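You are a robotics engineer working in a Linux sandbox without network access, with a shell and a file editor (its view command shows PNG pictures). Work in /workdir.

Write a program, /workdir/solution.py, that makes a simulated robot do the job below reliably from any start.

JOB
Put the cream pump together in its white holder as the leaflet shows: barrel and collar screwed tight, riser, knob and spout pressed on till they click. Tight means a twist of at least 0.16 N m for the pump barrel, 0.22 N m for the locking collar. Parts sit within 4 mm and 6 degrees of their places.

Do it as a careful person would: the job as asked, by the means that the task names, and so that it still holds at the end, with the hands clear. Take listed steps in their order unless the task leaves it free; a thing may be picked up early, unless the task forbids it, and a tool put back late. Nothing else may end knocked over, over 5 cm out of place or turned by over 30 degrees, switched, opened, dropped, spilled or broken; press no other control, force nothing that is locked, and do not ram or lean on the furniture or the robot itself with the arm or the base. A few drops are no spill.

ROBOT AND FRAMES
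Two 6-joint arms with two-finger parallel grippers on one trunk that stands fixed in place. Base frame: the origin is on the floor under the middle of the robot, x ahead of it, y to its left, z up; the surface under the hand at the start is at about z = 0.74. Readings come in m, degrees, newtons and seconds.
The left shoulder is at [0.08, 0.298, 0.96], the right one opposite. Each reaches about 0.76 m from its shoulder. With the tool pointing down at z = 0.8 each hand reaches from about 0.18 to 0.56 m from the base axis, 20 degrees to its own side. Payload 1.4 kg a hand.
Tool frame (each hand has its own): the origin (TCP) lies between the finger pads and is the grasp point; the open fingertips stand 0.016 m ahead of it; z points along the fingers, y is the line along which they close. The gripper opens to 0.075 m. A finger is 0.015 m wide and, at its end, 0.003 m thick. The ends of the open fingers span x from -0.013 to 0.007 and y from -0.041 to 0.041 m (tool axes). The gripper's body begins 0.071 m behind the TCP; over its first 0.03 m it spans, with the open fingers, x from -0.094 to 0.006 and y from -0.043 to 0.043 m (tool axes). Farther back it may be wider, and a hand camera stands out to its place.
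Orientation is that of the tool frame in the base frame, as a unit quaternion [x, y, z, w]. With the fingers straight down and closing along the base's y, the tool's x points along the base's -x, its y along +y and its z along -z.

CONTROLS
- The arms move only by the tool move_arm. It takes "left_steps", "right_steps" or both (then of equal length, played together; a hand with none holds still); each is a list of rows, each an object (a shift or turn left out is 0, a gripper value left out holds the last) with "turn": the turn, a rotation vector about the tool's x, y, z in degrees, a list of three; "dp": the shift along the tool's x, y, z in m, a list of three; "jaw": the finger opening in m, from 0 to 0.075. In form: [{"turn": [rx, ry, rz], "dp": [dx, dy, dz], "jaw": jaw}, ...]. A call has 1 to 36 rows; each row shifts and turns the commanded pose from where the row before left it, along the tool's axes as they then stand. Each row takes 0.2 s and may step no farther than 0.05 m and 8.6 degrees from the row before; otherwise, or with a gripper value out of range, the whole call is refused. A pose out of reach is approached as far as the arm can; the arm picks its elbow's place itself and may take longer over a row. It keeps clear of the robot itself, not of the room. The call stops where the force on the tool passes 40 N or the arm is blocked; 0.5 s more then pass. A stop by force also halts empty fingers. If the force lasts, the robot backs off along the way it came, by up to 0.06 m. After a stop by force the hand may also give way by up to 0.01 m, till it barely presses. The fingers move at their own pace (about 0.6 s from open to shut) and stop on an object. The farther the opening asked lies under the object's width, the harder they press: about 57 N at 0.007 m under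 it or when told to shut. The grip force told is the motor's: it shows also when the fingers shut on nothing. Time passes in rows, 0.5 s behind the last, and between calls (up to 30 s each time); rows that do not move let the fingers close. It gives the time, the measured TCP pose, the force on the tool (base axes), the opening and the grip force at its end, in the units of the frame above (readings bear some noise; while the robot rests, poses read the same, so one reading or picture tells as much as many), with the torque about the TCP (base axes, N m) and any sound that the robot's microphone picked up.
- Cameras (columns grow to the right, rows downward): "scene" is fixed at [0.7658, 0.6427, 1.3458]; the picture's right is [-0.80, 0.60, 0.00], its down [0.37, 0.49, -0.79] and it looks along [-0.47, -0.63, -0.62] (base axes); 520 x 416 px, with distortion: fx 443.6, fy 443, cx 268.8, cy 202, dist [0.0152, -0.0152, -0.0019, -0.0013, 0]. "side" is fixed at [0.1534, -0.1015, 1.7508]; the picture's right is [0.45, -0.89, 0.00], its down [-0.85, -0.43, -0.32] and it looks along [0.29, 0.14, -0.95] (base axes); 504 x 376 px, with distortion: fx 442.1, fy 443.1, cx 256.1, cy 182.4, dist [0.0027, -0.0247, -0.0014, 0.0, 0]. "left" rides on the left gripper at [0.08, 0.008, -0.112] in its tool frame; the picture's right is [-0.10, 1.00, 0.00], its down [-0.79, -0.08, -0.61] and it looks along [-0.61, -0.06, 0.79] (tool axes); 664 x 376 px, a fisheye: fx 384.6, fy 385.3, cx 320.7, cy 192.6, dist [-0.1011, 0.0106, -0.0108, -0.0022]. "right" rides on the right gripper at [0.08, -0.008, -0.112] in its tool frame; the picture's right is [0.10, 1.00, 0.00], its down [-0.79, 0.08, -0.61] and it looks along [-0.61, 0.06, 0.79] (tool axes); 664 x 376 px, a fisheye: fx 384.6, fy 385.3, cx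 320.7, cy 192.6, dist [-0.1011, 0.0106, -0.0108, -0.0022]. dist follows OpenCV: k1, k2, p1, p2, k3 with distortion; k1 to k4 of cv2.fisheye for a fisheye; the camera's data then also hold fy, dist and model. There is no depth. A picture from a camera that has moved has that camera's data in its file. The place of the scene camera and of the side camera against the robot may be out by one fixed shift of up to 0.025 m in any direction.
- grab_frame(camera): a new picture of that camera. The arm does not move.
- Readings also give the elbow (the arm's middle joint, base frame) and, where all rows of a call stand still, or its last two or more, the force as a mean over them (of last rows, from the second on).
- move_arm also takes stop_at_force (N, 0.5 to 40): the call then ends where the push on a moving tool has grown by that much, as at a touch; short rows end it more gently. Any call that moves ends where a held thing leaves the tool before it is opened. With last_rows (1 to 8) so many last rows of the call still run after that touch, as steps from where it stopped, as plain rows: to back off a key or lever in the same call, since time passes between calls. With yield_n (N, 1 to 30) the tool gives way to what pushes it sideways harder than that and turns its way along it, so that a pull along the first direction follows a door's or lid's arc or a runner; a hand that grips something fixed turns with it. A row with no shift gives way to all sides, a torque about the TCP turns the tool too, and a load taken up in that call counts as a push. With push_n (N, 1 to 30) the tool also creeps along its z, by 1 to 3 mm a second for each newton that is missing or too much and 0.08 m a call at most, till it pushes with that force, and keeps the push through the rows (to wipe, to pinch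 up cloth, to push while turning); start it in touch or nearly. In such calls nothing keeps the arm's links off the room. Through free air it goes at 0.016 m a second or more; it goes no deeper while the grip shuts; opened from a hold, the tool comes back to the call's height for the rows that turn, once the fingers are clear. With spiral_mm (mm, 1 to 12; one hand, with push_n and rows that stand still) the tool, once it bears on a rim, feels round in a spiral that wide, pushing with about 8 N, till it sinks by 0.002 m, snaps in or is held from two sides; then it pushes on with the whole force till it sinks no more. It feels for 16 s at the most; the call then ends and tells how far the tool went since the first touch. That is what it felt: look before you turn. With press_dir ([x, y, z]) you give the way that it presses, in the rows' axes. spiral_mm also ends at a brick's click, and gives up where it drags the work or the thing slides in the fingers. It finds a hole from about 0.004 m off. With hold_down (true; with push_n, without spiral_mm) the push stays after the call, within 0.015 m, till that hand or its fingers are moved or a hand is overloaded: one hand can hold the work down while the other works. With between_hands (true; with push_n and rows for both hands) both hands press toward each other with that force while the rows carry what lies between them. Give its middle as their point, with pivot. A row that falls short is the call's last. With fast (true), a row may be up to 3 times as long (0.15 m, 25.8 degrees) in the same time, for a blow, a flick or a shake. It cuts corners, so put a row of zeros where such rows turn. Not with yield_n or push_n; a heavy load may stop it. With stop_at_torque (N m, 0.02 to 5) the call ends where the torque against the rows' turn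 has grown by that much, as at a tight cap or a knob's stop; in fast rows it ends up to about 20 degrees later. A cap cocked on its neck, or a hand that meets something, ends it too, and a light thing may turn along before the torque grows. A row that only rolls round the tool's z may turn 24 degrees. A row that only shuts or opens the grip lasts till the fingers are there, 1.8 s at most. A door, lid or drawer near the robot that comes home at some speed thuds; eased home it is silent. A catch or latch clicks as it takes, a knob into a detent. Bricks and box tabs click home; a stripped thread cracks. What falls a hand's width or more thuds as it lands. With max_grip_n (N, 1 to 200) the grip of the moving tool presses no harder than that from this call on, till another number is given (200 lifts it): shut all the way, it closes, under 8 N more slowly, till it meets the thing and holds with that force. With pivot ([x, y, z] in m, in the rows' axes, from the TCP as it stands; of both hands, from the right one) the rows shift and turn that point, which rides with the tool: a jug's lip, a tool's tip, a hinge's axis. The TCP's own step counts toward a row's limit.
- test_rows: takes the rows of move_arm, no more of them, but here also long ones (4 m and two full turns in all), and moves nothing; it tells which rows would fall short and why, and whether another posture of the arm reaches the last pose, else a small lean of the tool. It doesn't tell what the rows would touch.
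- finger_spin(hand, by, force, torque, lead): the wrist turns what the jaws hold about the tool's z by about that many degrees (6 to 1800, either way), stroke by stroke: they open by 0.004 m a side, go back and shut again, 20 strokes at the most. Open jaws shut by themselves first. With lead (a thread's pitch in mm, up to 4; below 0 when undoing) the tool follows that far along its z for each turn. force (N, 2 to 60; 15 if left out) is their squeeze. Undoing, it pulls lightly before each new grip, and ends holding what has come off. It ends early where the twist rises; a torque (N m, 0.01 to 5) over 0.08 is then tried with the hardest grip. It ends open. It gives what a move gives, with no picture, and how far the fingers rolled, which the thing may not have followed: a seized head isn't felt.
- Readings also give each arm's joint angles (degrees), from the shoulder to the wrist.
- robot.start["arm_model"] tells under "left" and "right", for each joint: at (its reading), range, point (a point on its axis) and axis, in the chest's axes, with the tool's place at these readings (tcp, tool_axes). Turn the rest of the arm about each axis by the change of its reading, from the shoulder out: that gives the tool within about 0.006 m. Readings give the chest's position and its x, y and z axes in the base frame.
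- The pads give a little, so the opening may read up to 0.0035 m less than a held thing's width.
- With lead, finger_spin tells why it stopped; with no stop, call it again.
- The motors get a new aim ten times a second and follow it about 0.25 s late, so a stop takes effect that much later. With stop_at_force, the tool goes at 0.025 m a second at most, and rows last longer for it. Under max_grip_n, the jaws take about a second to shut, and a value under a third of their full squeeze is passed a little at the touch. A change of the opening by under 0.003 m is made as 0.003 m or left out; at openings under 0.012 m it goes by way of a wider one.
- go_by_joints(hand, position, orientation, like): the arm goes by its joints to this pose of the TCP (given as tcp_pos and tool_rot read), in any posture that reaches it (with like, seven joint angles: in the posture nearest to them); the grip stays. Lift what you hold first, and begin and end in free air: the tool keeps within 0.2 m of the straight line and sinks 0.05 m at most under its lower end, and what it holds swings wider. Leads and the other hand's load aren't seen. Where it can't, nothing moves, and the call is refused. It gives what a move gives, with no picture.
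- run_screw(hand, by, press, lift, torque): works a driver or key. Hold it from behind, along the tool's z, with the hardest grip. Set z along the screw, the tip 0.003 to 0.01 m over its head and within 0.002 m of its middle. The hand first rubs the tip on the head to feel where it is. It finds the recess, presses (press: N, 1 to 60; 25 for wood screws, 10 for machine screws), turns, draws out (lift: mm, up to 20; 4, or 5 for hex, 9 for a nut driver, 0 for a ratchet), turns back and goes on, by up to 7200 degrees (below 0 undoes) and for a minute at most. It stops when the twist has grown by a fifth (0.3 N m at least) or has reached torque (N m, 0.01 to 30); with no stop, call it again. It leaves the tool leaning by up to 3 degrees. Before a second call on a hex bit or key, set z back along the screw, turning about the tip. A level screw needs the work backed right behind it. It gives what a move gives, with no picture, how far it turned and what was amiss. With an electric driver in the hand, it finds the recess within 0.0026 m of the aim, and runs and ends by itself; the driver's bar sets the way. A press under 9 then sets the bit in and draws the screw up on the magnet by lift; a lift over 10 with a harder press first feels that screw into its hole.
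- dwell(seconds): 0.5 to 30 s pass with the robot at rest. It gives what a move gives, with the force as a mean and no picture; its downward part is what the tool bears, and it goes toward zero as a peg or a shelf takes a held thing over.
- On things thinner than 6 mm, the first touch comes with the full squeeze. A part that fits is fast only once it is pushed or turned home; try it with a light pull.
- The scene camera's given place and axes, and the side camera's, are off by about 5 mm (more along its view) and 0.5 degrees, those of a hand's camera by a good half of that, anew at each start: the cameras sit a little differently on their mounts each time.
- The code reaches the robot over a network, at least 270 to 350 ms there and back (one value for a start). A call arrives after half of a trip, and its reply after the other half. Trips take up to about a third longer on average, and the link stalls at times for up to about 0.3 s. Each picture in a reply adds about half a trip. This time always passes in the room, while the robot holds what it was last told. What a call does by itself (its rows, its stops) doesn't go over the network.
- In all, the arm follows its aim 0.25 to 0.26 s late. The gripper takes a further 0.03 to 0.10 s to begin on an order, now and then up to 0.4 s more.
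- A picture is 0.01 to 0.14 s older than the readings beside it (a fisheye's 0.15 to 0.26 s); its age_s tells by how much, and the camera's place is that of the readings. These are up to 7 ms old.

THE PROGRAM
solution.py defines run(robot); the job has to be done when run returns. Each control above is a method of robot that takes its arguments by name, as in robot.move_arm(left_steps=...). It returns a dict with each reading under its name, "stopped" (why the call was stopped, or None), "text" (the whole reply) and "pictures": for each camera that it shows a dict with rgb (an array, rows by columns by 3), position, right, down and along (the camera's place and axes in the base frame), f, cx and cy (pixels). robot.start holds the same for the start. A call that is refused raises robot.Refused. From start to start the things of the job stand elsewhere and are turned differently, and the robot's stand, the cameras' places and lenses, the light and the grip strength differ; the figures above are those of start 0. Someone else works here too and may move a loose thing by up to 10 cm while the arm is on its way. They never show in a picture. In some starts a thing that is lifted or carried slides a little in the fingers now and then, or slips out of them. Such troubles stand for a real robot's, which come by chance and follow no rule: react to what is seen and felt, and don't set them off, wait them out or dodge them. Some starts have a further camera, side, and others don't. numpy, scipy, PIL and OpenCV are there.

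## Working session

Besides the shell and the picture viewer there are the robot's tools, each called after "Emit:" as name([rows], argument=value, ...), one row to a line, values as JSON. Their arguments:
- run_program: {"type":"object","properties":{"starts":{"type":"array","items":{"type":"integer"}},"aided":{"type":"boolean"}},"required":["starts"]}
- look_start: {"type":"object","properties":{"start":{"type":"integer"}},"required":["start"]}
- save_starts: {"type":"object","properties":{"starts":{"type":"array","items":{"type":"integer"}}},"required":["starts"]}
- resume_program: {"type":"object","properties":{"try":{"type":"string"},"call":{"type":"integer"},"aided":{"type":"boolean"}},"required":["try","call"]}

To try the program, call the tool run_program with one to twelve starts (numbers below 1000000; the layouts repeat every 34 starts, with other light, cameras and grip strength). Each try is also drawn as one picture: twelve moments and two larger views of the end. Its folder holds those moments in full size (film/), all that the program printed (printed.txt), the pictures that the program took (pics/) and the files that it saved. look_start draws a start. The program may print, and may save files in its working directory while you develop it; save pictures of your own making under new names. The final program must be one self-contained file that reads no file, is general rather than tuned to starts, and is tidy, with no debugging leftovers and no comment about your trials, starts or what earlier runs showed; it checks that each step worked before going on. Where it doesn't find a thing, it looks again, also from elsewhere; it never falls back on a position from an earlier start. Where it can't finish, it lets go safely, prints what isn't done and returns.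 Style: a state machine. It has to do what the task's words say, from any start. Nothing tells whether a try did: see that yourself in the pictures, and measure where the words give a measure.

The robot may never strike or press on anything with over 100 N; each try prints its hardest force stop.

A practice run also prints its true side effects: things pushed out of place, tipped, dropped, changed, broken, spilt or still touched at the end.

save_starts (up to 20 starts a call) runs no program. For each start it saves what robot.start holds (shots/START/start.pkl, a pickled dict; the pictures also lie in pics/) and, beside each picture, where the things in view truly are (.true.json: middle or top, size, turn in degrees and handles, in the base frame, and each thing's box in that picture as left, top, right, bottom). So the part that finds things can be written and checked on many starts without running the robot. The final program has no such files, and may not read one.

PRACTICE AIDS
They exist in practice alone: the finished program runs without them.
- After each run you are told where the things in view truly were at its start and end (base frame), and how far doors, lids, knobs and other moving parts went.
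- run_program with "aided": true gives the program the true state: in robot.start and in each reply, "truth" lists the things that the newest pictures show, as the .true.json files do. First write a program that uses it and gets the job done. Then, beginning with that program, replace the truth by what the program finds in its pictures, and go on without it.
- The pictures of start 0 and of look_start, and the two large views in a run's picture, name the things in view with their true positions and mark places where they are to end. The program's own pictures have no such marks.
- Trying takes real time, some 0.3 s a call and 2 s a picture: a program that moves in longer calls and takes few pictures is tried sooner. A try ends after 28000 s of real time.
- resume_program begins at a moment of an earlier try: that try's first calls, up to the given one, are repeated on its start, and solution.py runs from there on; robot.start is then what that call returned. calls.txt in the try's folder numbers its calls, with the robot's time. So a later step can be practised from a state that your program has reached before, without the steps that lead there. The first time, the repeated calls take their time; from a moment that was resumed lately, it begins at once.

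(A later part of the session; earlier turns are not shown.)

```bash
cd /workdir && cat src/70_cell.py src/80_job.py
```

```text
# ---------------------------------------------------------------------------------------------
# Skills: looking, picking up and putting down.
# ---------------------------------------------------------------------------------------------

# Postures of the left arm from which its camera sees its half of the table.
SURVEY = np.array([[-40, 5, 110, 80, -10, -45], [-20, 40, 65, 65, 20, -90], [-5, 5, 120, 45, 40, -100],
                   [25, 35, 80, 60, 35, -95], [5, 35, 65, 80, -20, 95], [-30, 35, 80, 65, -40, 95],
                   [-10, -15, 135, 50, -40, 90], [-40, -25, 150, 25, -35, 95]]) * DEG
NARROW = 0.014      # an opening at which the fingers hide little
GENTLE, FIRM = 5, 200       # newtons; a firm grip at the edge of the pads squeezes a ball out


class Handler:
    def __init__(self, robot):
        self.world = World(robot.start)
        self.things = self.world.things
        self.arms = {name: Arm(robot, self.world, hand) for name, hand in self.world.hands.items()}
        for name, arm in self.arms.items():
            arm.partner = self.arms[self.world.other(arm.hand).name]
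            self.world.match_fingers(arm.hand, Picture(robot.start["pictures"][name], arm.hand.gap))
        self.chance = np.random.default_rng(0)

    def calibrate(self):
        for arm in self.arms.values():
            arm.jaws(NARROW)
            self.world.match_fingers(arm.hand, arm.picture())

    def park(self):
        """Parks both arms, and one that was just stopped last."""
        for arm in sorted(self.arms.values(), key=lambda arm: arm.halted):
            arm.park()

    def survey(self, variety):
        """Looks over the whole table. `variety` moves the viewpoints off their usual places."""
        views = []
        try:
            self.park()
            for arm in self.arms.values():
                side = arm.hand.side
                for posture in SURVEY * (side, 1, 1, 1, side, side):
                    posture = posture + variety * self.chance.uniform(-1, 1, 6) * (10, 0, 0, 4, 8, 15) * DEG
                    if arm.go(np.clip(posture, LOWEST + 10 * DEG, HIGHEST - 10 * DEG), NARROW):
                        views.append(View(self.world, arm.hand, arm.picture()).keep())
                arm.park()
            if views:
                take_stock(self.world, views)
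        finally:
            self.world.belief.dismiss(len(views))

    def look(self, arm, *things):
        return self.world.learn(View(self.world, arm.hand, arm.picture()), *things)

    def sees(self, arm, thing):
        """Looks for a thing where it is believed to be, and then farther round."""
        view = View(self.world, arm.hand, arm.picture())
        if thing.shape is BALL and not thing.held():
            self.world.learn(view)
            merit, place = spot_ball(self.world, [view], thing, thing.pose(), 12)
            if merit > 0:
                thing.reset(view.camera, inverse(view.camera.pose()) @ place)
                thing.attach(None)
                thing.doubt(0.1, (1.2, 1.2, 0.7))
            return merit > 0
        fit, = self.world.learn(view, thing)
        if fit.share < GOOD_FIT:
            fit, = self.world.match([(view, thing)], 12 * thing.wobble())
        return fit.share > GOOD_FIT

    def watch(self, arm, points, but, preference, skip=0):
        """Brings an arm's camera to where it sees these points."""
        postures = viewpoints(self.world, arm.hand, points, preference, but)
        return any(arm.go(posture, OPEN) for posture in (postures[skip:] + postures[:skip])[:6])

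    def seek(self, arm, thing):
        """Looks for a thing from where the hand is, and failing that from elsewhere."""
        points = thing.landmarks()
        return (self.sees(arm, thing)
                or self.watch(arm, points, [thing], crosswise(arm.eye(), points, 0.7)) and self.sees(arm, thing))

    def grip(self, arm, thing, grasp):
        def come_above():
            arm.travel(arm.above(thing.pose() @ grasp.tool, grasp.opening, 12 * MM), grasp.opening)
            return arm.hand.posture()

        arm.partner.park()
        above = come_above()
        thing.doubt((1, 1, 2), (2, 2, 0.5))
        if not self.seek(arm, thing):
            thing.lose()
            raise Setback(f"the {thing.name} is not where it was")
        if abs(arm.hand.posture() - above).max() > 10 * DEG:
            come_above()
        in_ring = self.world.ring_offset(thing) is not None
        (self.delve if in_ring else self.close_in)(arm, thing, grasp)
        if not -0.0045 < arm.jaws(SHUT, max_grip_n=GENTLE if in_ring else FIRM) - grasp.width < 0.002:
            arm.jaws(grasp.opening)
            thing.lose()
            raise Setback(f"missed the {thing.name}")
        self.take_over(arm, thing, grasp)

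    def close_in(self, arm, thing, grasp):
        """Brings the open fingers round a thing, by sight."""
        def tool(height=0.0):
            return shifted(z=height) @ thing.pose() @ grasp.tool

        if self.world.terrain().room(arm.hand, arm.posture_for(tool())[None], grasp.opening) < -2.5 * MM:
            raise Setback(f"no room to grip the {thing.name}")
        for height in (0.012, 0):
            arm.settle(tool(height), 1.5 * MM, tries=2)
            if self.look(arm, thing)[0].absent and thing.shape is not BALL:
                thing.lose()
                raise Setback(f"the {thing.name} has gone")
        arm.settle(tool(), 1 * MM, tries=3)

    def delve(self, arm, ball, grasp):
        """The fingers fit into the ring only in its middle, and hardly wider open than the ball."""
        tool = shifted(*0.014 * EZ - self.world.ring_offset(ball)) @ ball.pose() @ grasp.tool
        arm.jaws(grasp.width + 1.4 * MM)
        arm.settle(tool)
        self.look(arm, ball)
        arm.settle(tool)
        for _ in range(10):
            if arm.push(-2 * MM * EZ, step=1.1 * MM) or arm.strain()[2] > 4.5 * MM:
                break

    @staticmethod
    def take_over(arm, thing, grasp):
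        """The pads have drawn the part into their middle, and parallel to them."""
        local, origin = seen(arm.hand, thing), thing.pose()
        point = carry(local, grasp.point)
        across = unit(EY - local[:3, 2] * local[1, 2]) if grasp.round else local[:3, :3] @ grasp.tool[:3, 1]
        thing.reset(arm.hand, shifted(y=-point[1]) @ about(point, swing(across, EY)) @ local)
        thing.loosen(spread((1, 2, 1.5), (1, 0.3, 1)), arm.hand.pose() @ shifted(*point * (1, 0, 1)))
        arm.load, arm.grasp, arm.origin = thing, grasp, origin

    def pick(self, arm, thing, grasp):
        self.grip(arm, thing, grasp)
        arm.glide(shifted(z=0.028) @ arm.hand.pose(), step=0.01)
        arm.trim()
        self.check_hold(arm)

    def check_hold(self, arm):
        """A held thing may slide between the pads."""
        arm.load.loosen(spread((0.3, 2, 0.3), (2, 0.1, 2)), arm.hand.pose())
        return self.sees(arm, arm.load)

    def bring(self, arm, place):
        """Carries the held thing to this pose in free air."""
        arm.travel(arm.posture_for(arm.tool_for(place)))
        self.check_hold(arm)

    def set_down(self, arm, place):
        thing = arm.load
        self.bring(arm, shifted(z=0.025) @ place)
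        arm.settle(arm.tool_for(shifted(z=0.008) @ place), 1.5 * MM, tries=3)
        for _ in range(12):
            if (arm.push(-2 * MM * EZ, step=1.1 * MM) or arm.strain()[2] > 3.5 * MM
                    or thing.centre()[2] < carry(place, thing.shape.centre)[2] - 1.5 * MM):
                break
        arm.release(None)
        thing.doubt(2, 1.5)
        self.sees(arm, thing)


# ---------------------------------------------------------------------------------------------
# The state machine. Each state is a method that returns the next one.
# ---------------------------------------------------------------------------------------------

class Job:
    PATIENCE = 8        # setbacks in one step
    LEGS = 12           # times that a part is set down on the way, in one step

    def __init__(self, robot):
        self.fitter, self.troubles = Fitter(robot), (Setback, robot.Refused, ValueError, cv2.error)
        self.world, self.things = self.fitter.world, self.fitter.things
        self.steps = list(STEPS)
        self.surveys = self.setbacks = self.legs = 0
        self.arm, self.thing, self.carry = self.fitter.arms["left"], None, None
        self.engaged = self.fastened = False

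    @property
    def step(self):
        return self.steps[0]

    def run(self):
        state = self.start
        while state:
            try:
                state = state()
            except self.troubles as trouble:
                print(f"Setback: {trouble}.")
                self.setbacks += 1
                state = self.recover if self.setbacks <= self.PATIENCE else self.finish

    def start(self):
        self.fitter.calibrate()
        return self.survey

    def survey(self):
        """Finds all things, and looks once more from elsewhere if one is missing."""
        for _ in range(2):
            self.fitter.survey(variety=min(self.surveys, 1))
            self.surveys += 1
            if all(thing.known for thing in self.things.values()):
                break
        return self.plan

    def plan(self):
        """Chooses what to pick up next and where to bring it."""
        holder, part = self.things["holder"], self.things[self.step.part]
        for thing in (holder, self.things["left board"]):
            if not thing.known:
                raise Setback(f"the {thing.name} is not to be seen")
        if not part.known:      # it is not on the table, so it may be in the pump
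            self.thing, self.fastened, part.known = part, self.step.means == "weight", True
            part.missed_at.clear()
            return self.check
        self.fitter.refresh()
        self.thing, self.carry = choose_carry(self.world, self.step, self.fitter.seat_of(self.step))
        self.arm = self.fitter.arms[self.carry.hand.name]
        self.legs += not self.carry.to_seat
        return self.fetch if self.legs <= self.LEGS else self.finish

    def fetch(self):
        self.fitter.pick(self.arm, self.thing, self.carry.grasp)
        return self.insert if self.carry.to_seat else self.shift

    def shift(self):
        """Sets a part down elsewhere, to get it out of the way or to take it anew."""
        self.fitter.set_down(self.arm, self.carry.goal)
        return self.plan

    def insert(self):
        self.fitter.bring(self.arm, self.carry.goal @ shifted(z=(self.step.clear + 18) * MM))
        for attempt in range(3):
            self.fitter.offer(self.arm, self.step, attempt)
            self.arm.clicked = False
            if self.fitter.lower(self.arm, self.step) or self.arm.clicked:
                return self.fasten
            self.fitter.withdraw(self.arm, self.step)
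        raise Setback(f"the {self.step.part} does not go in")

    def fasten(self):
        self.engaged = True
        if self.step.means == "screw":
            self.fitter.screw(self.arm, self.step)
        elif self.step.means == "press":
            self.fitter.press(self.arm, self.step)
        self.fastened = True
        return self.check

    def check(self):
        """Lets go, and looks whether the part sits where it belongs."""
        step, thing, fastened = self.step, self.thing, self.fastened
        if self.arm.load:
            self.arm.release(self.things[step.base])
        in_sight = self.fitter.measure(self.arm, step)
        self.engaged = self.fastened = False
        felt = fastened and step.means != "weight"
        if fastened and self.fitter.seated(step) if in_sight else felt:
            return self.advance
        sideways, height, angle = self.fitter.misfit(step)
        if not in_sight:
            thing.lose()
        elif felt or step.means != "weight" and sideways < 3.5 * MM and angle < 8 * DEG:
            return self.regrip
        thing.attach(None)
        raise Setback(f"the {step.part} is not on its seat")

    def regrip(self):
        """Takes a part that is in but not fast where it stands."""
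        self.legs += 1
        hand, grasp = Planner(self.world, self.thing).in_place(self.step)
        self.arm, self.engaged = self.fitter.arms[hand.name], True
        self.fitter.grip(self.arm, self.thing, grasp)
        self.arm.clicked = False
        return self.fasten if self.legs <= self.LEGS else self.finish

    def advance(self):
        print(f"The {self.step.part} is in place.")
        self.fitter.built.append(self.steps.pop(0))
        self.setbacks = self.legs = 0
        return self.plan if self.steps else self.finish

    def recover(self):
        if self.engaged and self.thing.known:
            return self.check
        self.engaged = self.fastened = False
        self.free_hands()
        return self.survey

    def free_hands(self):
        for arm in self.fitter.arms.values():
            if arm.load and self.engaged:
                arm.release(self.things[self.step.base])
            elif arm.load:
                self.fitter.set_down(arm, arm.origin)
            arm.back_off()

    def finish(self):
        """Leaves the hands empty and clear, and tells how far the job has got."""
        for _ in range(3):
            try:
                self.free_hands()
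                self.fitter.park()
                break
            except self.troubles as trouble:
                print(f"Setback: {trouble}.")
        print("Not done: " + ", ".join(step.part for step in self.steps) if self.steps else "The pump is together.")


def run(robot):
    Job(robot).run()
```

```bash
cd /workdir && cat src/72_join.py; cat dev/spy.py 2>/dev/null; ls dev; cat build.sh
```

```text
# ---------------------------------------------------------------------------------------------
# Skills: fitting a part into the pump.
# ---------------------------------------------------------------------------------------------

PITCH = 3 * MM
HOVER = 8 * MM  # over the highest point that a part could touch
TIGHT = 0.7     # N m as read, which includes up to 0.2 N m of the joints' friction
SPIRAL_ANGLES = np.sqrt(np.arange(48) * 4 * np.pi)
SPIRAL = np.c_[np.cos(SPIRAL_ANGLES), np.sin(SPIRAL_ANGLES), 0 * SPIRAL_ANGLES] * SPIRAL_ANGLES[:, None] * 0.19 * MM
NEARBY = np.mgrid[-16:17, -16:17, 0:1].reshape(3, -1).T * 0.25 * MM


def swung(tool, point, angle):
    return about(point, turned(EZ, angle)) @ tool


def gleam(picture, centre, radius):
    """How much brighter than its surroundings a ring about this point is, in grey levels."""
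    grey = np.float32(patch_of(picture, centre, 24)[0]).mean(-1)
    bright = cv2.morphologyEx(grey, cv2.MORPH_TOPHAT, cv2.getStructuringElement(cv2.MORPH_ELLIPSE, (9, 9)))
    ring = 24 + (NEARBY[:, None] / MM + radius * round_about(1, 0.3))[..., :2]
    return np.median(sample(bright, ring), 1).max()


class Fitter(Handler):
    def __init__(self, robot):
        super().__init__(robot)
        self.built = []

    def suppose_seated(self, step, least=(0, 0, 0)):
        """Takes a part to be on its seat to within its play, or to within `least` if that is more."""
        thing, (turn, sideways, height) = self.things[step.part], np.maximum(step.play, least)
        thing.reset(self.things[step.base], step.local)
        thing.doubt((turn, turn, min(turn, 1)), (sideways, sideways, height))

    def refresh(self):
        """Any work on the pump may shift its parts within their play."""
        for step in self.built:
            self.suppose_seated(step)

    def seat_of(self, step):
        """Where the part of a step belongs. A round part may stay turned as it is."""
        thing, seat = self.things[step.part], self.things[step.base].pose() @ step.local
        if thing.parent and thing.shape in SYMMETRIC:
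            turn = seat[:3, :3].T @ thing.pose()[:3, :3]
            seat = seat @ turned(EZ, np.arctan2(turn[1, 0] - turn[0, 1], turn[0, 0] + turn[1, 1]))
        return seat

    def offset(self, step):
        """Where the part is, from its seat."""
        return carry(inverse(self.seat_of(step)), self.things[step.part].pose()[:3, 3])

    def height(self, step):
        return self.offset(step)[2]

    def offer(self, arm, step, attempt):
        """Holds the part just over its opening, while the other hand's camera looks on."""
        ring = round_about(0.02, 0.016) * 0.02
        points = carry(self.seat_of(step), np.vstack([ring + EZ * (step.clear + z) * MM for z in (-25, 25)]))
        thing, base = arm.load, self.things[step.base]
        self.look(arm, base, thing)
        if thing.shape is not BALL and self.watch(arm.partner, points, [base, thing], crosswise(arm.eye(), points), 8 * attempt):
            thing.doubt(2 * MM / thing.shape.radius / DEG, 0.5)     # its tilt shows best from the side
            self.look(arm.partner, base, thing)
        self.align(arm, step, step.clear * MM + HOVER)

    def compare(self, arm, step):
        """Looks at the held part and its base. Tells by how much the belief was off."""
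        before = self.offset(step)
        for eye in (arm,) if arm.partner.parked() else (arm, arm.partner):
            self.look(eye, self.things[step.base], arm.load)
        return length((self.offset(step) - before)[:2])

    def align(self, arm, step, height):
        """Brings the part to this height over its seat, by sight."""
        def settle():
            arm.settle(arm.tool_for(self.seat_of(step) @ shifted(z=height)), point=arm.load.local[:3, 3], tries=3)

        for _ in range(3):
            settle()
            if self.compare(arm, step) < 0.7 * MM:
                break
        settle()

    def withdraw(self, arm, step):
        arm.ease()
        arm.push(EZ * ((step.clear + 15) * MM - self.height(step)), step=8 * MM)
        arm.trim()
        self.check_hold(arm)

    def lower(self, arm, step):
        """Lowers the part, and feels for the opening wherever it is caught on a rim."""
        searches, overshoot = 0, 0 if step.gleam else 3 * MM
        for _ in range(50):
            left = self.height(step) - step.low * MM
            depth = min(6 * MM, max(left, 0) + overshoot)
            if arm.push(EZ * (arm.strain()[2] - depth), step=3 * MM):
                break
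            if self.height(step) < (step.low + 3) * MM:
                if depth < 6 * MM or arm.strain()[2] > 3 * MM:
                    return True
            elif arm.strain()[2] > 4 * MM:
                searches += 1
                if searches > 4 or not (self.feel if step.base == "holder" else self.peck)(arm, step):
                    break
        return False

    def feel(self, arm, step):
        """Slides the part over the rim in a spiral, pressing lightly, till it sinks."""
        rim = self.height(step)
        offset = (self.seat_of(step) - arm.load.pose())[:3, 3] * (1, 1, 0)
        middle = shifted(*(arm.strain() + offset - 3.2 * MM * EZ)) @ arm.command
        for piece in np.array_split(SPIRAL, 8):
            if arm.play([shifted(*shift) @ middle for shift in piece]):
                return False
            if self.height(step) < rim - 1.8 * MM:
                arm.push(arm.strain() * (1, 1, 0))
                return True
        return False

    def peck(self, arm, step):
        """Takes a new look, and then sets the part down on the likeliest spot of the rim that is
        left, till it sinks. Sliding would rock the pump."""
        touch = arm.hand.reading[2, 3]
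        arm.push(EZ * (arm.strain()[2] + 5 * MM))
        self.align(arm, step, self.height(step))
        rim = self.height(step) + touch - arm.hand.reading[2, 3]
        odds, bias = np.exp(-0.5 * (length(NEARBY) / (1.5 * MM)) ** 2), 0
        for _ in range(24):
            aim = NEARBY[odds.argmax()]
            place = self.seat_of(step) @ shifted(*(aim - bias + rim * EZ))
            over = arm.hand.reading_at(arm.posture_for(arm.tool_for(place)))
            lifted = shifted(z=over[2, 3] + 5 * MM - arm.command[2, 3]) @ arm.command
            if arm.play([lifted] + [shifted(z=rise * MM) @ over for rise in (5, 2, -1, -3, -5)]):
                return False
            if self.height(step) < rim - 1.5 * MM:
                return True
            landed = self.offset(step) * (1, 1, 0)
            odds *= 1 - 0.8 * np.exp(-0.5 * (length(NEARBY - landed) / (0.8 * MM)) ** 2)
            bias += 0.3 * (landed - aim)
        return False

    def free_arc(self, arm, tool, axis):
        """How far the open hand can turn about an upright through this point, clockwise and back."""
        angles = np.arange(-150, 151, 5) * DEG
        postures = arm.hand.kinematics.solve(np.array([swung(tool, axis, angle) for angle in angles]))
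        free = arm.hand.leeway(postures) > 3 * DEG
        terrain = self.world.terrain([arm.load], arm.partner.hand)
        free[free] = terrain.room(arm.hand, postures[free], arm.grasp.opening - 2 * MM) > -1 * MM
        return [sign * 5 * DEG * np.argmin(np.r_[free[30 + sign::sign], False]) for sign in (-1, 1)]

    def screw(self, arm, step):
        """Turns the part clockwise about its axis, stroke by stroke. What it clamps may bind on the
        way and comes free when the grip is renewed, so it has to get tight twice at one angle."""
        arm.partner.park()
        thing, hand, seat = arm.load, arm.hand, self.seat_of(step)
        self.refresh()
        tool, axis, top = arm.tool_for(seat), seat[:3, 3], min(self.height(step), step.low * MM)
        end, start = self.free_arc(arm, shifted(z=top / 2) @ tool, axis)
        if start - end < 40 * DEG:
            raise Setback(f"no room to turn the {step.part}")
        angle, turned_by, torque, careful, tight_at = 0, 0, 0, 0, -np.inf

        def height():
            return max(top - turned_by / (2 * np.pi) * PITCH, 0)

        def path(first, last, press=0):
            angles = np.linspace(first, last, 2 + int(abs(last - first) / (7 * DEG)))[1:]
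            return [shifted(z=height() - press) @ swung(tool, axis, angle) for angle in angles]

        while torque < TIGHT or turned_by - tight_at > 25 * DEG:
            careful = 4 if torque > 0.23 else careful - 1
            piece = (1.5 if torque > 0.5 else 2.5 if careful > 0 else 7 if height() < 0.2 * MM else 16) * DEG
            if torque >= TIGHT:
                tight_at = turned_by
            if torque >= TIGHT or angle - piece < end:
                arm.glide(*path(angle, angle))
                arm.jaws(arm.grasp.opening - 2 * MM)
                thing.attach(self.things[step.base])
                arm.glide(*path(angle, start))
                arm.trim()
                arm.settle(*path(start, start), 1 * MM, tries=2)
                arm.jaws(SHUT)
                thing.reset(hand, inverse(hand.pose()) @ thing.pose())
                angle = start
            if arm.glide(*path(angle, angle - piece, 5 * MM)) or turned_by > 4.5 * 2 * np.pi:
                raise Setback(f"the {step.part} does not get tight")
            angle, turned_by, torque = angle - piece, turned_by + piece, arm.torque_about(axis)

    def press(self, arm, step):
        """Pushes the part down harder and harder till it clicks. The wrist gives way under the
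        load and would tip the pump over, so the command is moved against that."""
        hand = arm.hand
        for _ in range(30):
            if arm.clicked or arm.force()[2] > 34 or self.height(step) < -12 * MM:
                break
            place = arm.load.pose()
            upright = self.seat_of(step) @ shifted(z=self.height(step))
            back = blend(place, upright, 0.7) @ inverse(place) @ hand.pose()
            rates = hand.kinematics.rates(hand.posture())
            give = rates[3:].T @ (hand.pose()[2, :3] * -1.5) / STIFFNESS
            give += np.linalg.solve(rates, to_twist(inverse(hand.pose()) @ back))
            if arm.play([hand.nominal.forward(hand.nominal.solve(arm.command, 0) + give)]):
                break
        if not arm.clicked:
            raise Setback(f"the {step.part} does not click")

    def misfit(self, step):
        """How far the part is off its seat: sideways, in height, and in angle."""
        twist = to_twist(inverse(self.seat_of(step)) @ self.things[step.part].pose())
        return length(twist[3:5]), abs(twist[5]), length(twist[:3])

    def seated(self, step):
        (sideways, height, angle), (turn, _, rise) = self.misfit(step), step.play
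        return sideways < 3.5 * MM and height < 3 * max(rise, 1) * MM and angle < max(3 * turn, 5) * DEG

    def measure(self, arm, step):
        """Looks from one side after another where the part that was let go has come to rest, till
        it is seen on its seat. Tells whether it is seen at all."""
        thing, base = self.things[step.part], self.things[step.base]
        self.refresh()
        self.suppose_seated(step)
        if step.gleam:
            arm.partner.park()
            return self.peers_in(arm, step)
        points, found = thing.landmarks(), None
        for attempt in range(arm.partner.parked(), 4):
            self.suppose_seated(step, (1.5, 1, 3.5))
            if attempt:
                arm.partner.park()
                self.watch(arm, points, [thing], crosswise(arm.eye(), points), 3 * attempt - 3)
            _, fit = self.look(arm if attempt else arm.partner, base, thing)
            if fit.share > GOOD_FIT and thing.height_doubt() < 1.5 * MM:
                found = thing.local
                if self.seated(step):
                    return True
        if found is not None:
            thing.local = found
        return found is not None

    def peers_in(self, arm, step):
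        """Looks straight down into the opening for the gleam of the part."""
        thing, (radius, height) = self.things[step.part], step.gleam
        top = EZ * height * MM
        for attempt in range(3):
            points = carry(thing.pose(), top + radius * MM * round_about(1, 1))
            self.watch(arm, points, [thing], lambda views: 30 * (1 + views[:, 2]), 3 * attempt)
            view = View(self.world, arm.hand, arm.picture())
            self.world.learn(view, self.things[step.base])
            if gleam(view.picture, carry(seen(view.camera, thing), top), radius) > 20:
                return True
        return False


b1.py
b10.py
b11.py
b2.py
b3.py
b4.py
b5.py
b6.py
b7.py
b8.py
b9.py
base.py
bench.py
cal1.py
cal2.py
calm.py
cmp.py
d1.py
e1.py
e2.py
e3.py
ed.py
fake.py
free.py
g1.py
h1.py
h2.py
hooks.py
k1.py
k2.py
k3.py
l1.py
l2.py
l3.py
l4.py
lib.py
log.py
m1.py
mock.py
mon.sh
moves.py
p1.py
p2.py
pk.py
plot.py
q1.py
q2.py
q3.py
q4.py
r.sh
r1.py
rd.py
refine.py
reg.py
replay.py
rp.py
s1.py
s2.py
s3.py
s4.py
s5.py
s6.py
s7.py
s8.py
show.py
sl.py
snap.py
surv.py
sv.py
sv2.py
t1.py
t10.py
t11.py
t12.py
t13.py
t14.py
t15.py
t16.py
t17.py
t18.py
t19.py
t2.py
t20.py
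t21.py
t22.py
t23.py
t24.py
t25.py
t26.py
t27.py
t28.py
t3.py
t4.py
t5.py
t6.py
t7.py
t8.py
t9.py
tq.py
tq2.py
tq3.py
util.py
v1.py
var_a.py
var_old.py
view.py
x1.py
x2.py
x20.py
x21.py
x22.py
x23.py
x24.py
x25.py
x26.py
x3.py
x4.py
x5.py
xb.py
xbase.py
z1.py
z2.py
z3.py
#!/bin/sh
# ./build.sh -> final ; ./build.sh dev/x.py -> with hooks and that run()
cd /workdir
if [ -z "$1" ]; then cat src/*.py > solution.py; else cat src/*.py dev/hooks.py "$@" > solution.py; fi
python -c "import solution" && wc -l solution.py
```

```bash
cd /workdir && cat runs/051_start108/printed.txt; echo ---; ls -la --time-style=full-iso runs/051_start108 runs/051_start108/pics | head -80 | cut -c24- | awk '{print $1,$3,$5}' | tail -70 | column -c 200; echo; cat dev/hooks.py; ls -la --time-style=full-iso runs/034_start59; cat runs/034_start59/printed.txt; tail -3 runs/034_start59/calls.txt
```

```text
79 The body is in place.
113 The first ball is in place.
148 The second ball is in place.
---

# ---- dev hooks ----
import pickle, time, traceback
LOG=[]; CALLS=[0]
def note(*a):
    LOG.append(('note',CALLS[0],' '.join(map(str,a))))
class Spy:
    def __init__(s,robot): s._r=robot; s.start=robot.start; s.Refused=robot.Refused; s.truth=robot.start.get('truth')
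    def __getattr__(s,name):
        if name.startswith('_'): raise AttributeError(name)
        f=getattr(s._r,name)
        def g(**k):
            if CALLS[0]>1500: raise KeyboardInterrupt
            r=f(**k); CALLS[0]+=1
            if r.get('truth') is not None: s.truth=r['truth']
            rr={a:b for a,b in r.items() if a!='pictures'}
            if r.get('pictures'): rr['pictures']={c:{a:b for a,b in p.items() if a!='rgb'} for c,p in r['pictures'].items()}
            rr.pop('text',0); rr.pop('truth',0); LOG.append(('call',CALLS[0],name,k,rr))
            extra=[l for l in r['text'].splitlines() if not l.startswith(('left_','right_','chest','time_s','left joints','right joints'))]
            if name!='grab_frame' and (extra or r.get('stopped')): note('  >',name,r.get('stopped'),' | '.join(extra)[:300])
            return r
        return g
_match=World.match
def match_logged(self,sights,*a,**k):
    before=[seen(v.camera,t) for v,t in sights]; fits=_match(self,sights,*a,**k)
    for (view,t),b,fit in zip(sights,before,fits): C=view.camera.pose(); LOG.append(('fit',view.picture.call,view.hand.name,t.name,b,fit.relative,fit.share,fit.expected,C,view.picture.gap,C@view.robot[0][1],seen(view.camera,t)))
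    return fits
_pinit=Picture.__init__
def pinit(self,*a): _pinit(self,*a); self.call=CALLS[0]
Picture.__init__=pinit
World.match=match_logged
def save_log(): pickle.dump(LOG,open('log.pkl','wb'))
def snapshot(name,obj):
    pickle.dump(obj,open(f'snap_{name}.pkl','wb')); note('SNAP',name)
np.set_printoptions(precision=2,suppress=True,linewidth=200)
total 1556
drwxr-xr-x   4 agent agent    4096 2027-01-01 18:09:22.531744786 +0000 .
drwxr-xr-x 145 agent agent    4096 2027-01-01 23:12:39.052512285 +0000 ..
-rw-r--r--   1 agent agent    4901 1970-01-01 00:00:00.000000000 +0000 calls.txt
drwxr-xr-x   2 agent agent    4096 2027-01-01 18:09:22.503744785 +0000 film
-rw-r--r--   1 agent agent 1423699 1970-01-01 00:00:00.000000000 +0000 film.png
drwxr-xr-x   2 agent agent   12288 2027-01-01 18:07:27.083170813 +0000 pics
-rw-r--r--   1 agent agent     156 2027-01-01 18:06:11.103736712 +0000 printed.txt
-rw-r--r--   1 agent agent  127080 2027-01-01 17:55:48.930906906 +0000 solution.py
116 The body is in place.
123 Setback: the first ball is not on its seat.
189 The first ball is in place.
193 Setback: the second ball is not where it was.
230 577.5 s move_arm
231 596.5 s move_arm
232 596.8 s grab_framebash: column: command not found
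```

```bash
cd /workdir && head -30 runs/051_start108/notes.txt | cut -c1-200; for d in runs/051_start*; do echo $d $(stat -c '%y' $d/solution.py | cut -c12-19) $(stat -c '%y' $d/notes.txt | cut -c12-19) $(grep '==' $d/notes.txt | tail -1); done; free -m; nproc; ps aux --sort=-rss | head -5
```

```text
0 == start body t=0 cpu=1 mem=115
4 == survey body t=4 cpu=1 mem=130
44      holder [ 438. -101.  748.] t0 y-90
44      left board [400. 145. 744.] t0 y-90
44      right board [ 374. -324.  744.] t0 y-97
44      leaflet [ 735. -172.  871.] t1 y-92
44      body [374. 249. 769.] t1 y99
44      first ball [455. 295. 747.] t0 y0
44      second ball [517.  -6. 747.] t0 y0
44      barrel [214.  44. 760.] t90 y-75
44      riser [ 424. -329.  811.] t0 y-97
44      spring [ 583. -103.  768.] t0 y0
44      plunger [552. 262. 777.] t1 y-0
44      cover [ 551. -391.  747.] t0 y108
44      collar [ 352. -327.  757.] t4 y0
44      knob [ 363. -495.  751.] t0 y-0
44      spout [ 416. -404.  779.] t2 y-97
44 == plan body t=111 cpu=47 mem=340
44   plan body [374. 249. 769.] t1 y99 | left cost 4.8 at [35.  0. 33.] tilt 40>40 seat
44 == fetch body t=111 cpu=48 mem=379
46     look l body 0.71/69 body [374. 248. 769.] t0 y99
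48     look l body 0.61/113 body [374. 249. 769.] t0 y99
51     look l body 0.62/123 body [374. 249. 769.] t0 y99
52   < grip strain [ 0.2  0.1 -0.5] F [-4.  3.  2.] gap 30.6 off [ 0.   0.2  0.  -1.1  0.3  0.5]
54     look l body 0.61/115 [ -17.9 -138.9    6.7   47.5   -8.8   11. ]
54 == insert body t=155 cpu=49 mem=379
57     look l body 0.53/113 [ -17.9 -138.9    6.6   47.5   -8.8   11.1]
58     look l holder 0.35/39 body 0.53/113 [-0.1  0.9  0.8 -5.8  5.6 27.5]
59   < watch right True
60     look r holder 0.64/111 body 0.70/47 [ 0.2  0.3  0.8 -2.1  6.4 22.8]
runs/051_start108 23:12:18 23:20:49 148 == plan barrel t=303 cpu=61 mem=379
runs/051_start109 23:12:19 23:48:32 752 == finish t=1408 cpu=127 mem=379
runs/051_start110 23:12:00 23:52:07 964 == finish t=1639 cpu=170 mem=386
runs/051_start112 23:12:00 23:46:09 847 == finish t=1449 cpu=143 mem=381
runs/051_start113 23:12:17 23:50:45 996 == finish t=1720 cpu=192 mem=406
runs/051_start114 23:12:37 23:56:41 917 == finish t=1688 cpu=131 mem=369
runs/051_start115 23:12:39 23:49:55 1006 == finish t=1781 cpu=177 mem=392
runs/051_start122 23:11:59 23:48:44 826 == finish t=1543 cpu=133 mem=344
runs/051_start123 23:12:18 00:06:48 1374 == finish t=2274 cpu=207 mem=387
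runs/051_start125 23:12:00 23:51:42 860 == finish t=1708 cpu=166 mem=378
runs/051_start130 23:12:38 23:48:17 870 == finish t=1443 cpu=128 mem=372
runs/051_start132 23:12:36 23:44:08 795 == finish t=1348 cpu=142 mem=367
               total        used        free      shared  buff/cache   available
Mem:            3984         320        3713          13         150        3664
Swap:              0           0           0
2
USER       PID %CPU %MEM    VSZ   RSS TTY      STAT START   TIME COMMAND
root         1  0.3  0.3  67364 15120 ?        S<Ll Jan01   4:35 /process_api --firecracker-init --addr 0.0.0.0:2024 --max-ws-buffer-size 32768 --block-local-connections --log-vsock-port 5002 --control-vsock-port 5001 --listen-vsock-port 2024 --tcp-readiness-only --auth-required
agent     2507  0.0  0.1   7112  4236 ?        R    00:14   0:00 ps aux --sort=-rss
agent      451  0.0  0.0   6152  3672 ?        Ss   Jan01   0:01 bash /dev/fd/3
```

```bash
cd /workdir && cat src/60_search.py
```

```text
# ---------------------------------------------------------------------------------------------
# Finding things whose places aren't known, in several views from above.
# ---------------------------------------------------------------------------------------------

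UPRIGHT, INVERTED = np.eye(4), turned(EY, np.pi)
ON_SIDE = [turned(EX, 90 * DEG), turned(EX, -90 * DEG)]


def lying(angle=90):
    return turned(EY, angle * DEG)


# How each shape can rest, first as it stands in the pump.
ATTITUDES = {
    HOLDER: [UPRIGHT], LEAFLET: [UPRIGHT], BALL: [UPRIGHT],
    BODY: [UPRIGHT, *ON_SIDE, INVERTED], COVER: [UPRIGHT, INVERTED],
    BARREL: [UPRIGHT, lying(), INVERTED], RISER: [UPRIGHT, lying()], SPRING: [UPRIGHT, lying()],
    PLUNGER: [UPRIGHT, lying(96.5)], COLLAR: [UPRIGHT, INVERTED, lying()],
    KNOB: [UPRIGHT, INVERTED, lying(77)], SPOUT: [UPRIGHT, lying(), lying(-90)],
}
COVERING = LEAFLET, CHEST, SCREWS, *GRIPS       # nothing is sought on these
BENCH = np.moveaxis(np.mgrid[0.15:0.83:4 * MM, -0.66:0.6:4 * MM], 0, -1)


def ground_seen(view, spots):
    """Where points of the table fall in a view, and whether the robot leaves them in sight."""
    points = carry(inverse(view.camera.pose()), np.dstack([spots, np.full(spots.shape[:2], TABLE)]))
    pixels = view.picture.project(points)
    visible = view.picture.shows(pixels) & (length(points) < 0.55)
    visible[visible] = ~hidden_by(view.robot, np.zeros(3), points[visible])
    return pixels, visible


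def find_boards(views):
    """The rough poses of the two blue boards, the left one first."""
    votes = np.zeros(BENCH.shape[:2], np.float32)
    for view in views:
        pixels, visible = ground_seen(view, BENCH)
        red, _, blue = np.moveaxis(sample(view.picture.rgb, pixels).astype(float), -1, 0)
        votes += visible * np.where(blue > 1.4 * red + 10, 1, -0.5)
    votes, boards = np.clip(votes, -0.5, 1), []
    around = np.moveaxis(np.mgrid[-40:41, -40:41, 0:1], 0, -1)[:, :, 0] * 4 * MM
    turns = [turned(EZ, yaw * DEG) for yaw in range(-180, 0, 3)]
    stencils = [np.float32(PLATE.distance(around @ turn[:3, :3] - 4 * MM * EZ) < 0) for turn in turns]
    for _ in range(2):
        scores = np.array([cv2.filter2D(votes, -1, stencil / stencil.sum()) for stencil in stencils])
        turn, *spot = np.unravel_index(scores.argmax(), scores.shape)
        if scores.max() > 0.3:
            boards.append(shifted(*BENCH[tuple(spot)], TABLE + 8 * MM) @ turns[turn])
            votes[length(BENCH - BENCH[tuple(spot)]) < 0.14] = -0.5
    return sorted(boards, key=lambda board: -board[1, 3])


class Chart:
    """A view laid flat on the table. For each of several directions it tells where an edge runs
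    that no known thing accounts for (above 0), and where none does (below 0)."""
    CELL, SIZE, DIRECTIONS = 2 * MM, 440, 8

    def __init__(self, view):
        self.view, self.eye = view, view.camera.pose()[:3, 3]
        ticks = (np.arange(self.SIZE // 2) * 2 + 0.5 - self.SIZE / 2) * self.CELL
        pixels, visible = ground_seen(view, self.eye[:2] + np.dstack(np.meshgrid(ticks, ticks, indexing="ij")))
        self.seen = cv2.resize(cv2.erode(np.float32(visible), None, borderValue=0), None, fx=2, fy=2)
        self.open = self.seen.copy()
        smooth = cv2.GaussianBlur(view.picture.rgb.astype(np.float32), (0, 0), 0.8)
        flat = sample(smooth, cv2.resize(np.float32(pixels), None, fx=4, fy=4))
        down, right = (cv2.Scharr(flat, -1, dx, 1 - dx, scale=1 / 32) for dx in (0, 1))
        dd, dr, rr = (cv2.blur(cv2.transform(a * b, np.full((1, 3), 1 / 3)), (3, 3))
                      for a, b in ((down, down), (down, right), (right, right)))
        faint, layers = 0.8 + 2 * view.picture.slopes[2], []
        for angle in np.arange(self.DIRECTIONS) * np.pi / self.DIRECTIONS:
            cos, sin = float(np.cos(angle)), float(np.sin(angle))
            along = abs(dd * cos ** 2 + dr * (2 * cos * sin) + rr * sin ** 2)
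            strength = np.maximum(np.sqrt(abs(dd + rr - along)) - 1.2 * np.sqrt(along), 0) ** 2
            merit = cv2.dilate(strength / (strength + 2 * faint ** 2), np.ones((5, 5)))
            merit = cv2.resize(merit, None, fx=0.5, fy=0.5, interpolation=cv2.INTER_AREA)
            usual = cv2.blur(merit * self.open, (19, 19)) / (cv2.blur(self.open, (19, 19)) + 0.01)
            layers.append((merit - np.maximum(usual, 0.3)) * self.open)
        self.layers = np.array(layers)
        dd, dr, rr = (cv2.blur(product, (3, 3)) for product in (dd, dr, rr))
        crossed = np.maximum(0.45 * (dd + rr) - 0.55 * np.hypot(dd - rr, 2 * dr), 0)
        glitter = crossed / (crossed + 2 * faint ** 2) * (flat[..., 2] < 1.4 * flat[..., 0] + 10)
        self.glitter = cv2.resize(glitter, None, fx=0.5, fy=0.5, interpolation=cv2.INTER_AREA) * self.open

    def cells(self, x, y, z):
        east, north, up = np.float32(self.eye)
        scale = np.float32((up - TABLE) / self.CELL) / np.maximum(up - z, np.float32(0.01))
        row, column = (np.clip(offset * scale + (self.SIZE + 1) / 2, 0, self.SIZE - 1).astype(np.int32)
                       for offset in (x - east, y - north))
        return row, column

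    def account_for(self, shape, place):
        """Takes a known thing's edges out, and all that it hides unless things may lie on it."""
        kept = np.ones(self.open.shape, np.float32)
        for solid in shape.solids if shape in COVERING else ():
            cells = np.stack(self.cells(*carry(place, solid.skin(3 * shape.step)).T)[::-1], 1)
            cv2.fillConvexPoly(kept, cv2.convexHull(cells), 0)
        self.glitter *= cv2.erode(kept, None)
        points = carry(place, shape.outline(carry(inverse(place), self.eye)).points)
        for row, column in zip(*self.cells(*points.T)):
            cv2.circle(kept, (int(column), int(row)), 1 + round(shape.step / 2 / self.CELL), 0, -1)
        self.layers *= kept
        self.open *= kept

    def sparkle(self):
        """A ball mirrors the room, so it has edges in all directions, and there are none round it."""
        distance = np.hypot(*np.mgrid[-10:11, -10:11]) * self.CELL
        within, near, around = (np.float32(zone / zone.sum()) for zone in
                                (distance < 5.5 * MM, distance < 14 * MM, abs(distance - 15 * MM) < 4.5 * MM))
        edges = np.maximum(self.layers.max(0), 0)
        return cv2.filter2D(self.glitter, -1, within - near) - 0.6 * cv2.filter2D(edges, -1, around)

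    def evidence(self, shape, attitude, yaws, centres):
        """For each of these centres near one another, and each yaw, the sum along the outline."""
        sight = self.eye - centres.mean(0)
        ring = sketches(shape, attitude, min(round(angle_between(sight, EZ) / (12 * DEG)), 4))
        rows = ring[np.rint((heading(sight) - yaws) / (2 * np.pi) * len(ring)).astype(int) % len(ring)]
        turns = Rotation.from_rotvec(yaws[:, None] * EZ).as_matrix().transpose(0, 2, 1)
        points, ways = rows[..., :3] @ turns, rows[..., 3:6] @ turns
        rays = sight - points
        flat = ways[..., :2] - rays[..., :2] * ways[..., 2:] / rays[..., 2:]
        layer = np.rint(np.arctan2(flat[..., 1], flat[..., 0]) / np.pi * self.DIRECTIONS).astype(np.int32)
        row, column = self.cells(*(np.float32(centres[:, axis, None, None]) + np.float32(points[..., axis])
                                   for axis in range(3)))
        found = self.layers.take((layer % self.DIRECTIONS * self.SIZE + row) * self.SIZE + column)
        return np.einsum("cyp,yp->cy", found, np.float32(rows[..., 6] * np.minimum(length(flat), 1)))


def resting(shape, attitude):
    """The pose of a shape that rests on z = 0 with its centre over the origin."""
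    place = ATTITUDES[shape][attitude] @ shifted(*-shape.centre)
    return shifted(z=-carry(place, shape.skin)[:, 2].min()) @ place


@lru_cache(maxsize=None)
def sketches(shape, attitude, lean):
    """Some points of the outline with their directions and weights, as seen from all round."""
    place, ring = ATTITUDES[shape][attitude] @ shifted(*-shape.centre), []
    for azimuth in range(0, 360, 20 if lean else 360):
        eye = carry(turned(EZ, azimuth * DEG) @ turned(EY, lean * 12 * DEG), 0.35 * EZ)
        outline = shape.outline(carry(inverse(place), eye))
        ways = outline.ways @ place[:3, :3].T
        weights = np.cumsum(np.where(outline.outer, 1, 0.5) * length(np.cross(ways, unit(eye))))
        count = int(np.clip(shape.radius / (1.5 * MM), 16, 80))
        chosen = np.searchsorted(weights, (np.arange(count) + 0.5) / count * weights[-1])
        ring.append(np.c_[carry(place, outline.points[chosen]), ways[chosen],
                          np.full(count, weights[-1] / count * shape.step / (8 * MM))])
    return np.array(ring)


WITHIN, AROUND = (np.vstack([radius * round_about(radius, step)[:, :2] for radius in radii])
                  for radii, step in (((2, 3.5, 4.6), 1.8), ((9, 12), 3.3)))      # a ball, in millimetres


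def patch_of(picture, centre, reach):
    """The picture round a point of the camera's frame, in cells of a millimetre, and their axes."""
    axes, ticks = swing(EZ, unit(centre))[:3, :2], np.arange(-reach, reach + 1) * MM
    return sample(picture.rgb, picture.project(centre + np.dstack(np.meshgrid(ticks, ticks)) @ axes.T)), axes


def ball_likeness(picture, centres):
    """Above 0 at those of these nearby points that look like a ball: mottled by what it mirrors,
    unlike all round it, and not blue."""
    patch, axes = patch_of(picture, centres.mean(0), 32)
    grey, brush = np.float32(patch).mean(-1), cv2.getStructuringElement(cv2.MORPH_ELLIPSE, (5, 5))
    mottle = cv2.morphologyEx(grey, cv2.MORPH_CLOSE, brush) - cv2.morphologyEx(grey, cv2.MORPH_OPEN, brush)
    middles = ((centres - centres.mean(0)) @ axes / MM + 32)[:, None]
    zones = middles + WITHIN, middles + AROUND
    within, around = (np.float32(sample(patch, zone)) for zone in zones)
    faint = (0.08 * around.mean((1, 2))[:, None] + 2) ** 2
    unlike = np.partition(((within[:, :, None] - around[:, None]) ** 2).mean(-1), 3)[..., 3]
    inner, outer = (1 - 2 * faint / (sample(mottle, zone) ** 2 + 2 * faint) for zone in zones)
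    blue = within[..., 2] > 1.4 * within[..., 0] + 10
    return (20 * unlike / (unlike + faint) + 26 * inner - 9 * blue).mean(1) - 18 * outer.mean(1) - 18


def spot_ball(world, views, ball, place, reach):
    """The merit and the pose of the likeliest ball within so many millimetres of a pose."""
    ticks = np.arange(-reach, reach + 1, 1.5) * MM
    spots = carry(place, BALL.centre) + np.array(list(itertools.product(ticks, ticks, [1.5 * MM])))
    scores = []
    for view in views:
        centres = carry(inverse(view.camera.pose()), spots)
        middle = centres.mean(0)
        if (view.picture.shows(view.picture.project(middle), 10) and length(middle) < 0.5
                and not hidden_by(world.screens(view, [ball]), np.zeros(3), middle - 8 * MM * unit(middle))):
            scores.append(ball_likeness(view.picture, centres))
    merits = np.sum(scores, 0) / (len(scores) + 1) if scores else np.full(len(spots), -20.0)
    for other in world.known():
        if other.shape is BALL and other is not ball:
            merits[length(spots - other.centre()) < 12 * MM] = -20
    weights = np.exp(merits / 2) * (length(spots - spots[merits.argmax()]) < 7 * MM)
    return merits.max(), shifted(*weights @ spots / weights.sum() - BALL.centre - 1.5 * MM * EZ)


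def same_place(shape, one, other):
    near = length(carry(one, shape.centre) - carry(other, shape.centre)) < 0.01
    axes = [] if shape is BALL else [2] if shape in SYMMETRIC else [0, 2]
    return near and all(one[:3, axis] @ other[:3, axis] > 0.8 for axis in axes)


class Search:
    """Finds things in kept views, one after the other. What is found can't mislead any more."""

    def __init__(self, world, views):
        self.world, self.views = world, views
        self.charts = [Chart(view) for view in views]
        self.floor, self.free = np.full(BENCH.shape[:2], TABLE), np.ones(BENCH.shape[:2], bool)
        for piece in world.pieces():
            self.account_for(*piece)

    def account_for(self, shape, place):
        for chart in self.charts:
            chart.account_for(shape, place)
        tops = Terrain([(shape, place)], widest=1).floors(BENCH)[..., 0]
        if shape in COVERING:
            self.free &= tops < TABLE + MM
        elif shape in (BOARD, HOLDER):
            self.floor = np.maximum(self.floor, tops)
        if shape is HOLDER:
            self.free &= (abs(BENCH[..., 1] - place[1, 3]) < WORKPLACE) & (BENCH[..., 0] > place[0, 3] - TABLE_EDGE)

    def busy(self, reach):
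        """The free spots that have unexplained edges near them in a good part of their views."""
        edges, seen_from, size = 0, 0, (1 + 2 * int(reach / Chart.CELL),) * 2
        for chart in self.charts:
            cells = chart.cells(BENCH[..., 0], BENCH[..., 1], self.floor + 5 * MM)
            near = cv2.blur(np.maximum(chart.layers.max(0), 0), size)[cells]
            edges, seen_from = edges + np.minimum(near / 0.1, 1), seen_from + cv2.blur(chart.open, size)[cells]
        return self.free & (edges > 0.45 * seen_from + 0.2)

    def candidates(self, shape, attitude, busy):
        """The likeliest poses of a shape that rests in this attitude, with their scores."""
        place = resting(shape, attitude)
        reach = length(carry(place, shape.skin)[:, :2]).max()
        steps = 1 if shape in SYMMETRIC and abs(place[2, 2]) > 0.99 else int(np.clip(reach / (1.4 * MM), 12, 120))
        yaws = np.arange(steps) * 2 * np.pi / steps
        if shape in (HOLDER, LEAFLET):      # both face the robot
            yaws = yaws[abs(yaws - 1.5 * np.pi) < 30 * DEG]
            busy = busy & (BENCH[..., 0] > 0.2 + reach)
        floor = cv2.blur(np.minimum(self.floor, TABLE + 8 * MM), (1 + 2 * int(reach / (8 * MM)),) * 2)
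        spots = np.dstack([BENCH, floor])[busy]
        centres, scores = spots + carry(place, shape.centre), np.zeros((len(spots), len(yaws)), np.float32)
        tiles = np.argwhere(busy) // 20 @ (1000, 1)
        for tile in (tiles == number for number in np.unique(tiles)):
            for chart in self.charts:
                if shape is LEAFLET or chart.open[chart.cells(*centres[tile].T)].any():
                    scores[tile] += chart.evidence(shape, attitude, yaws, centres[tile])
        found = []
        while len(found) < 6 and scores.max(initial=0) > 0:
            spot, yaw = np.unravel_index(scores.argmax(), scores.shape)
            found.append((scores.max(), shifted(*spots[spot]) @ turned(EZ, yaws[yaw]) @ place))
            near = length(spots - spots[spot]) < max(0.012, 0.4 * reach)
            scores[np.ix_(near, np.cos(yaws - yaws[yaw]) > 0)] = 0
        return found

    def outline_places(self, shape):
        busy = self.busy(np.clip(0.6 * shape.radius, 0.008, 0.04))
        found = [entry for attitude in range(len(ATTITUDES[shape])) for entry in self.candidates(shape, attitude, busy)]
        found.sort(key=lambda entry: -entry[0])
        return [place for score, place in found[:8] if score > 0.45 * found[0][0]]

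    def sparkling_places(self):
        scores, seen_from, places = 0, 1, []
        for chart in self.charts:
            cells = chart.cells(BENCH[..., 0], BENCH[..., 1], self.floor + 8 * MM)
            visible = cv2.erode(chart.seen, np.ones((5, 5)))
            scores, seen_from = scores + (chart.sparkle() * visible)[cells], seen_from + visible[cells]
        scores = scores / seen_from * self.free
        for _ in range(16):
            spot = np.unravel_index(scores.argmax(), scores.shape)
            places.append(shifted(*BENCH[spot], self.floor[spot]))
            scores[length(BENCH - BENCH[spot]) < 0.012] = 0
        return places

    def sights(self, thing, place):
        """Supposes that the thing has about this pose, and gives the views to test that in."""
        thing.reset(None, place)
        edge = thing.shape in GRIPS and np.ptp(self.floor[length(BENCH - thing.centre()[:2]) < thing.shape.radius]) > 0
        tilt = 5 if edge else 0.05 if thing.shape is HOLDER else 0.5
        thing.doubt((tilt, tilt, 3), (2, 2, 2 if edge else 0.7))
        return [(view, thing) for view in self.views if view.shows(thing)]

    def test(self, thing, place):
        """How much better than by chance the views agree with about this pose, and the pose."""
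        if thing.shape is BALL:
            return spot_ball(self.world, self.views, thing, place, 6)
        sights = self.sights(thing, place)
        fits = self.world.fit(sights, 0) if sights else []
        support, expected = sum(fit.support for fit in fits), sum(fit.expected for fit in fits)
        return (support - 0.3 * expected) / np.sqrt(expected + 10), place

    def best_place(self, thing, hints):
        """The likeliest pose of a thing, after its merit. Poses that proved wrong twice are left out."""
        places = self.sparkling_places() if thing.shape is BALL else self.outline_places(thing.shape)
        drift = np.mean([chart.view.camera.pose()[:2, 3] - chart.eye[:2] for chart in self.charts], 0)
        tests = [self.test(thing, place) for place in [*hints, *(shifted(*drift) @ place for place in places)]]
        return max((test for test in tests if sum(same_place(thing.shape, test[1], old) for old in thing.missed_at) < 2),
                   key=lambda test: test[0], default=(0, None))

    def accept(self, thing, place):
        sights, thing.known = self.sights(thing, place), True
        if thing.shape is LEAFLET:          # too rough a model to correct the cameras by
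            fit, (view, _) = max(zip(self.world.fit(sights, 0), sights), key=lambda entry: entry[0].support)
            thing.reset(None, view.camera.pose() @ fit.relative)
        elif thing.shape is not BALL:
            self.world.match(sights, 0)
        self.account_for(thing.shape, thing.pose())
        if thing.name in FITTINGS:
            self.account_for(FITTINGS[thing.name], thing.pose())

    def confirm(self, thing):
        """Takes the thing for known if it is still where it was."""
        merit, place = self.test(thing, thing.pose())
        if merit > 1.5:
            self.accept(thing, place)

    def find(self, things, hints=()):
        """Finds things that may be taken for each other, the clearest first."""
        things = [thing for thing in things if not thing.known]
        while things:
            (merit, place), thing = max(((self.best_place(thing, hints), thing) for thing in things),
                                        key=lambda entry: entry[0][0])
            things.remove(thing)
            if merit > 0:
                self.accept(thing, place)


SEARCH_ORDER = (["leaflet"], ["holder"], ["riser"], ["spout"], ["body"], ["cover"], ["collar"], ["knob"],
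                ["barrel"], ["spring", "plunger"], ["first ball"], ["second ball"])
RESTS = {"riser": shifted(0, 0.05, 0), "spout": shifted(0.075, 0.075, 0.016)}      # on the right board


def place_views(world, views):
    """Finds the boards, and corrects the cameras' poses by them and by what else stands fixed."""
    places = find_boards(views)
    for name, place in zip(("left board", "right board"), places if len(places) == 2 else ()):
        board = world.things[name]
        if not (board.known and same_place(BOARD, board.pose(), place)):
            board.reset(None, place)
            board.doubt((0.02, 0.02, 5), (15, 15, 0.05))
            board.known = True
    anchors = [thing for thing in world.known() if thing.shape in (BOARD, HOLDER)]

    def amount(view):
        return sum(len(seen_outline(view.picture, thing.shape, seen(view.camera, thing), view.robot)) for thing in anchors)

    for view in sorted(views, key=amount, reverse=True):
        sights = [(view, thing) for thing in anchors if view.shows(thing)]
        if sights:
            world.match(sights, view.wobble())


def take_stock(world, views):
    """Finds all that is loose or unknown in these kept views."""
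    loose = [thing for thing in world.loose() if thing.known]
    for thing in loose:
        thing.known = False
    place_views(world, views)
    search, board = Search(world, views), world.things["right board"]
    for thing in loose:
        search.confirm(thing)
    for names in SEARCH_ORDER:
        hints = [board.pose() @ RESTS[name] for name in names if name in RESTS and board.known]
        search.find([world.things[name] for name in names], hints)
```

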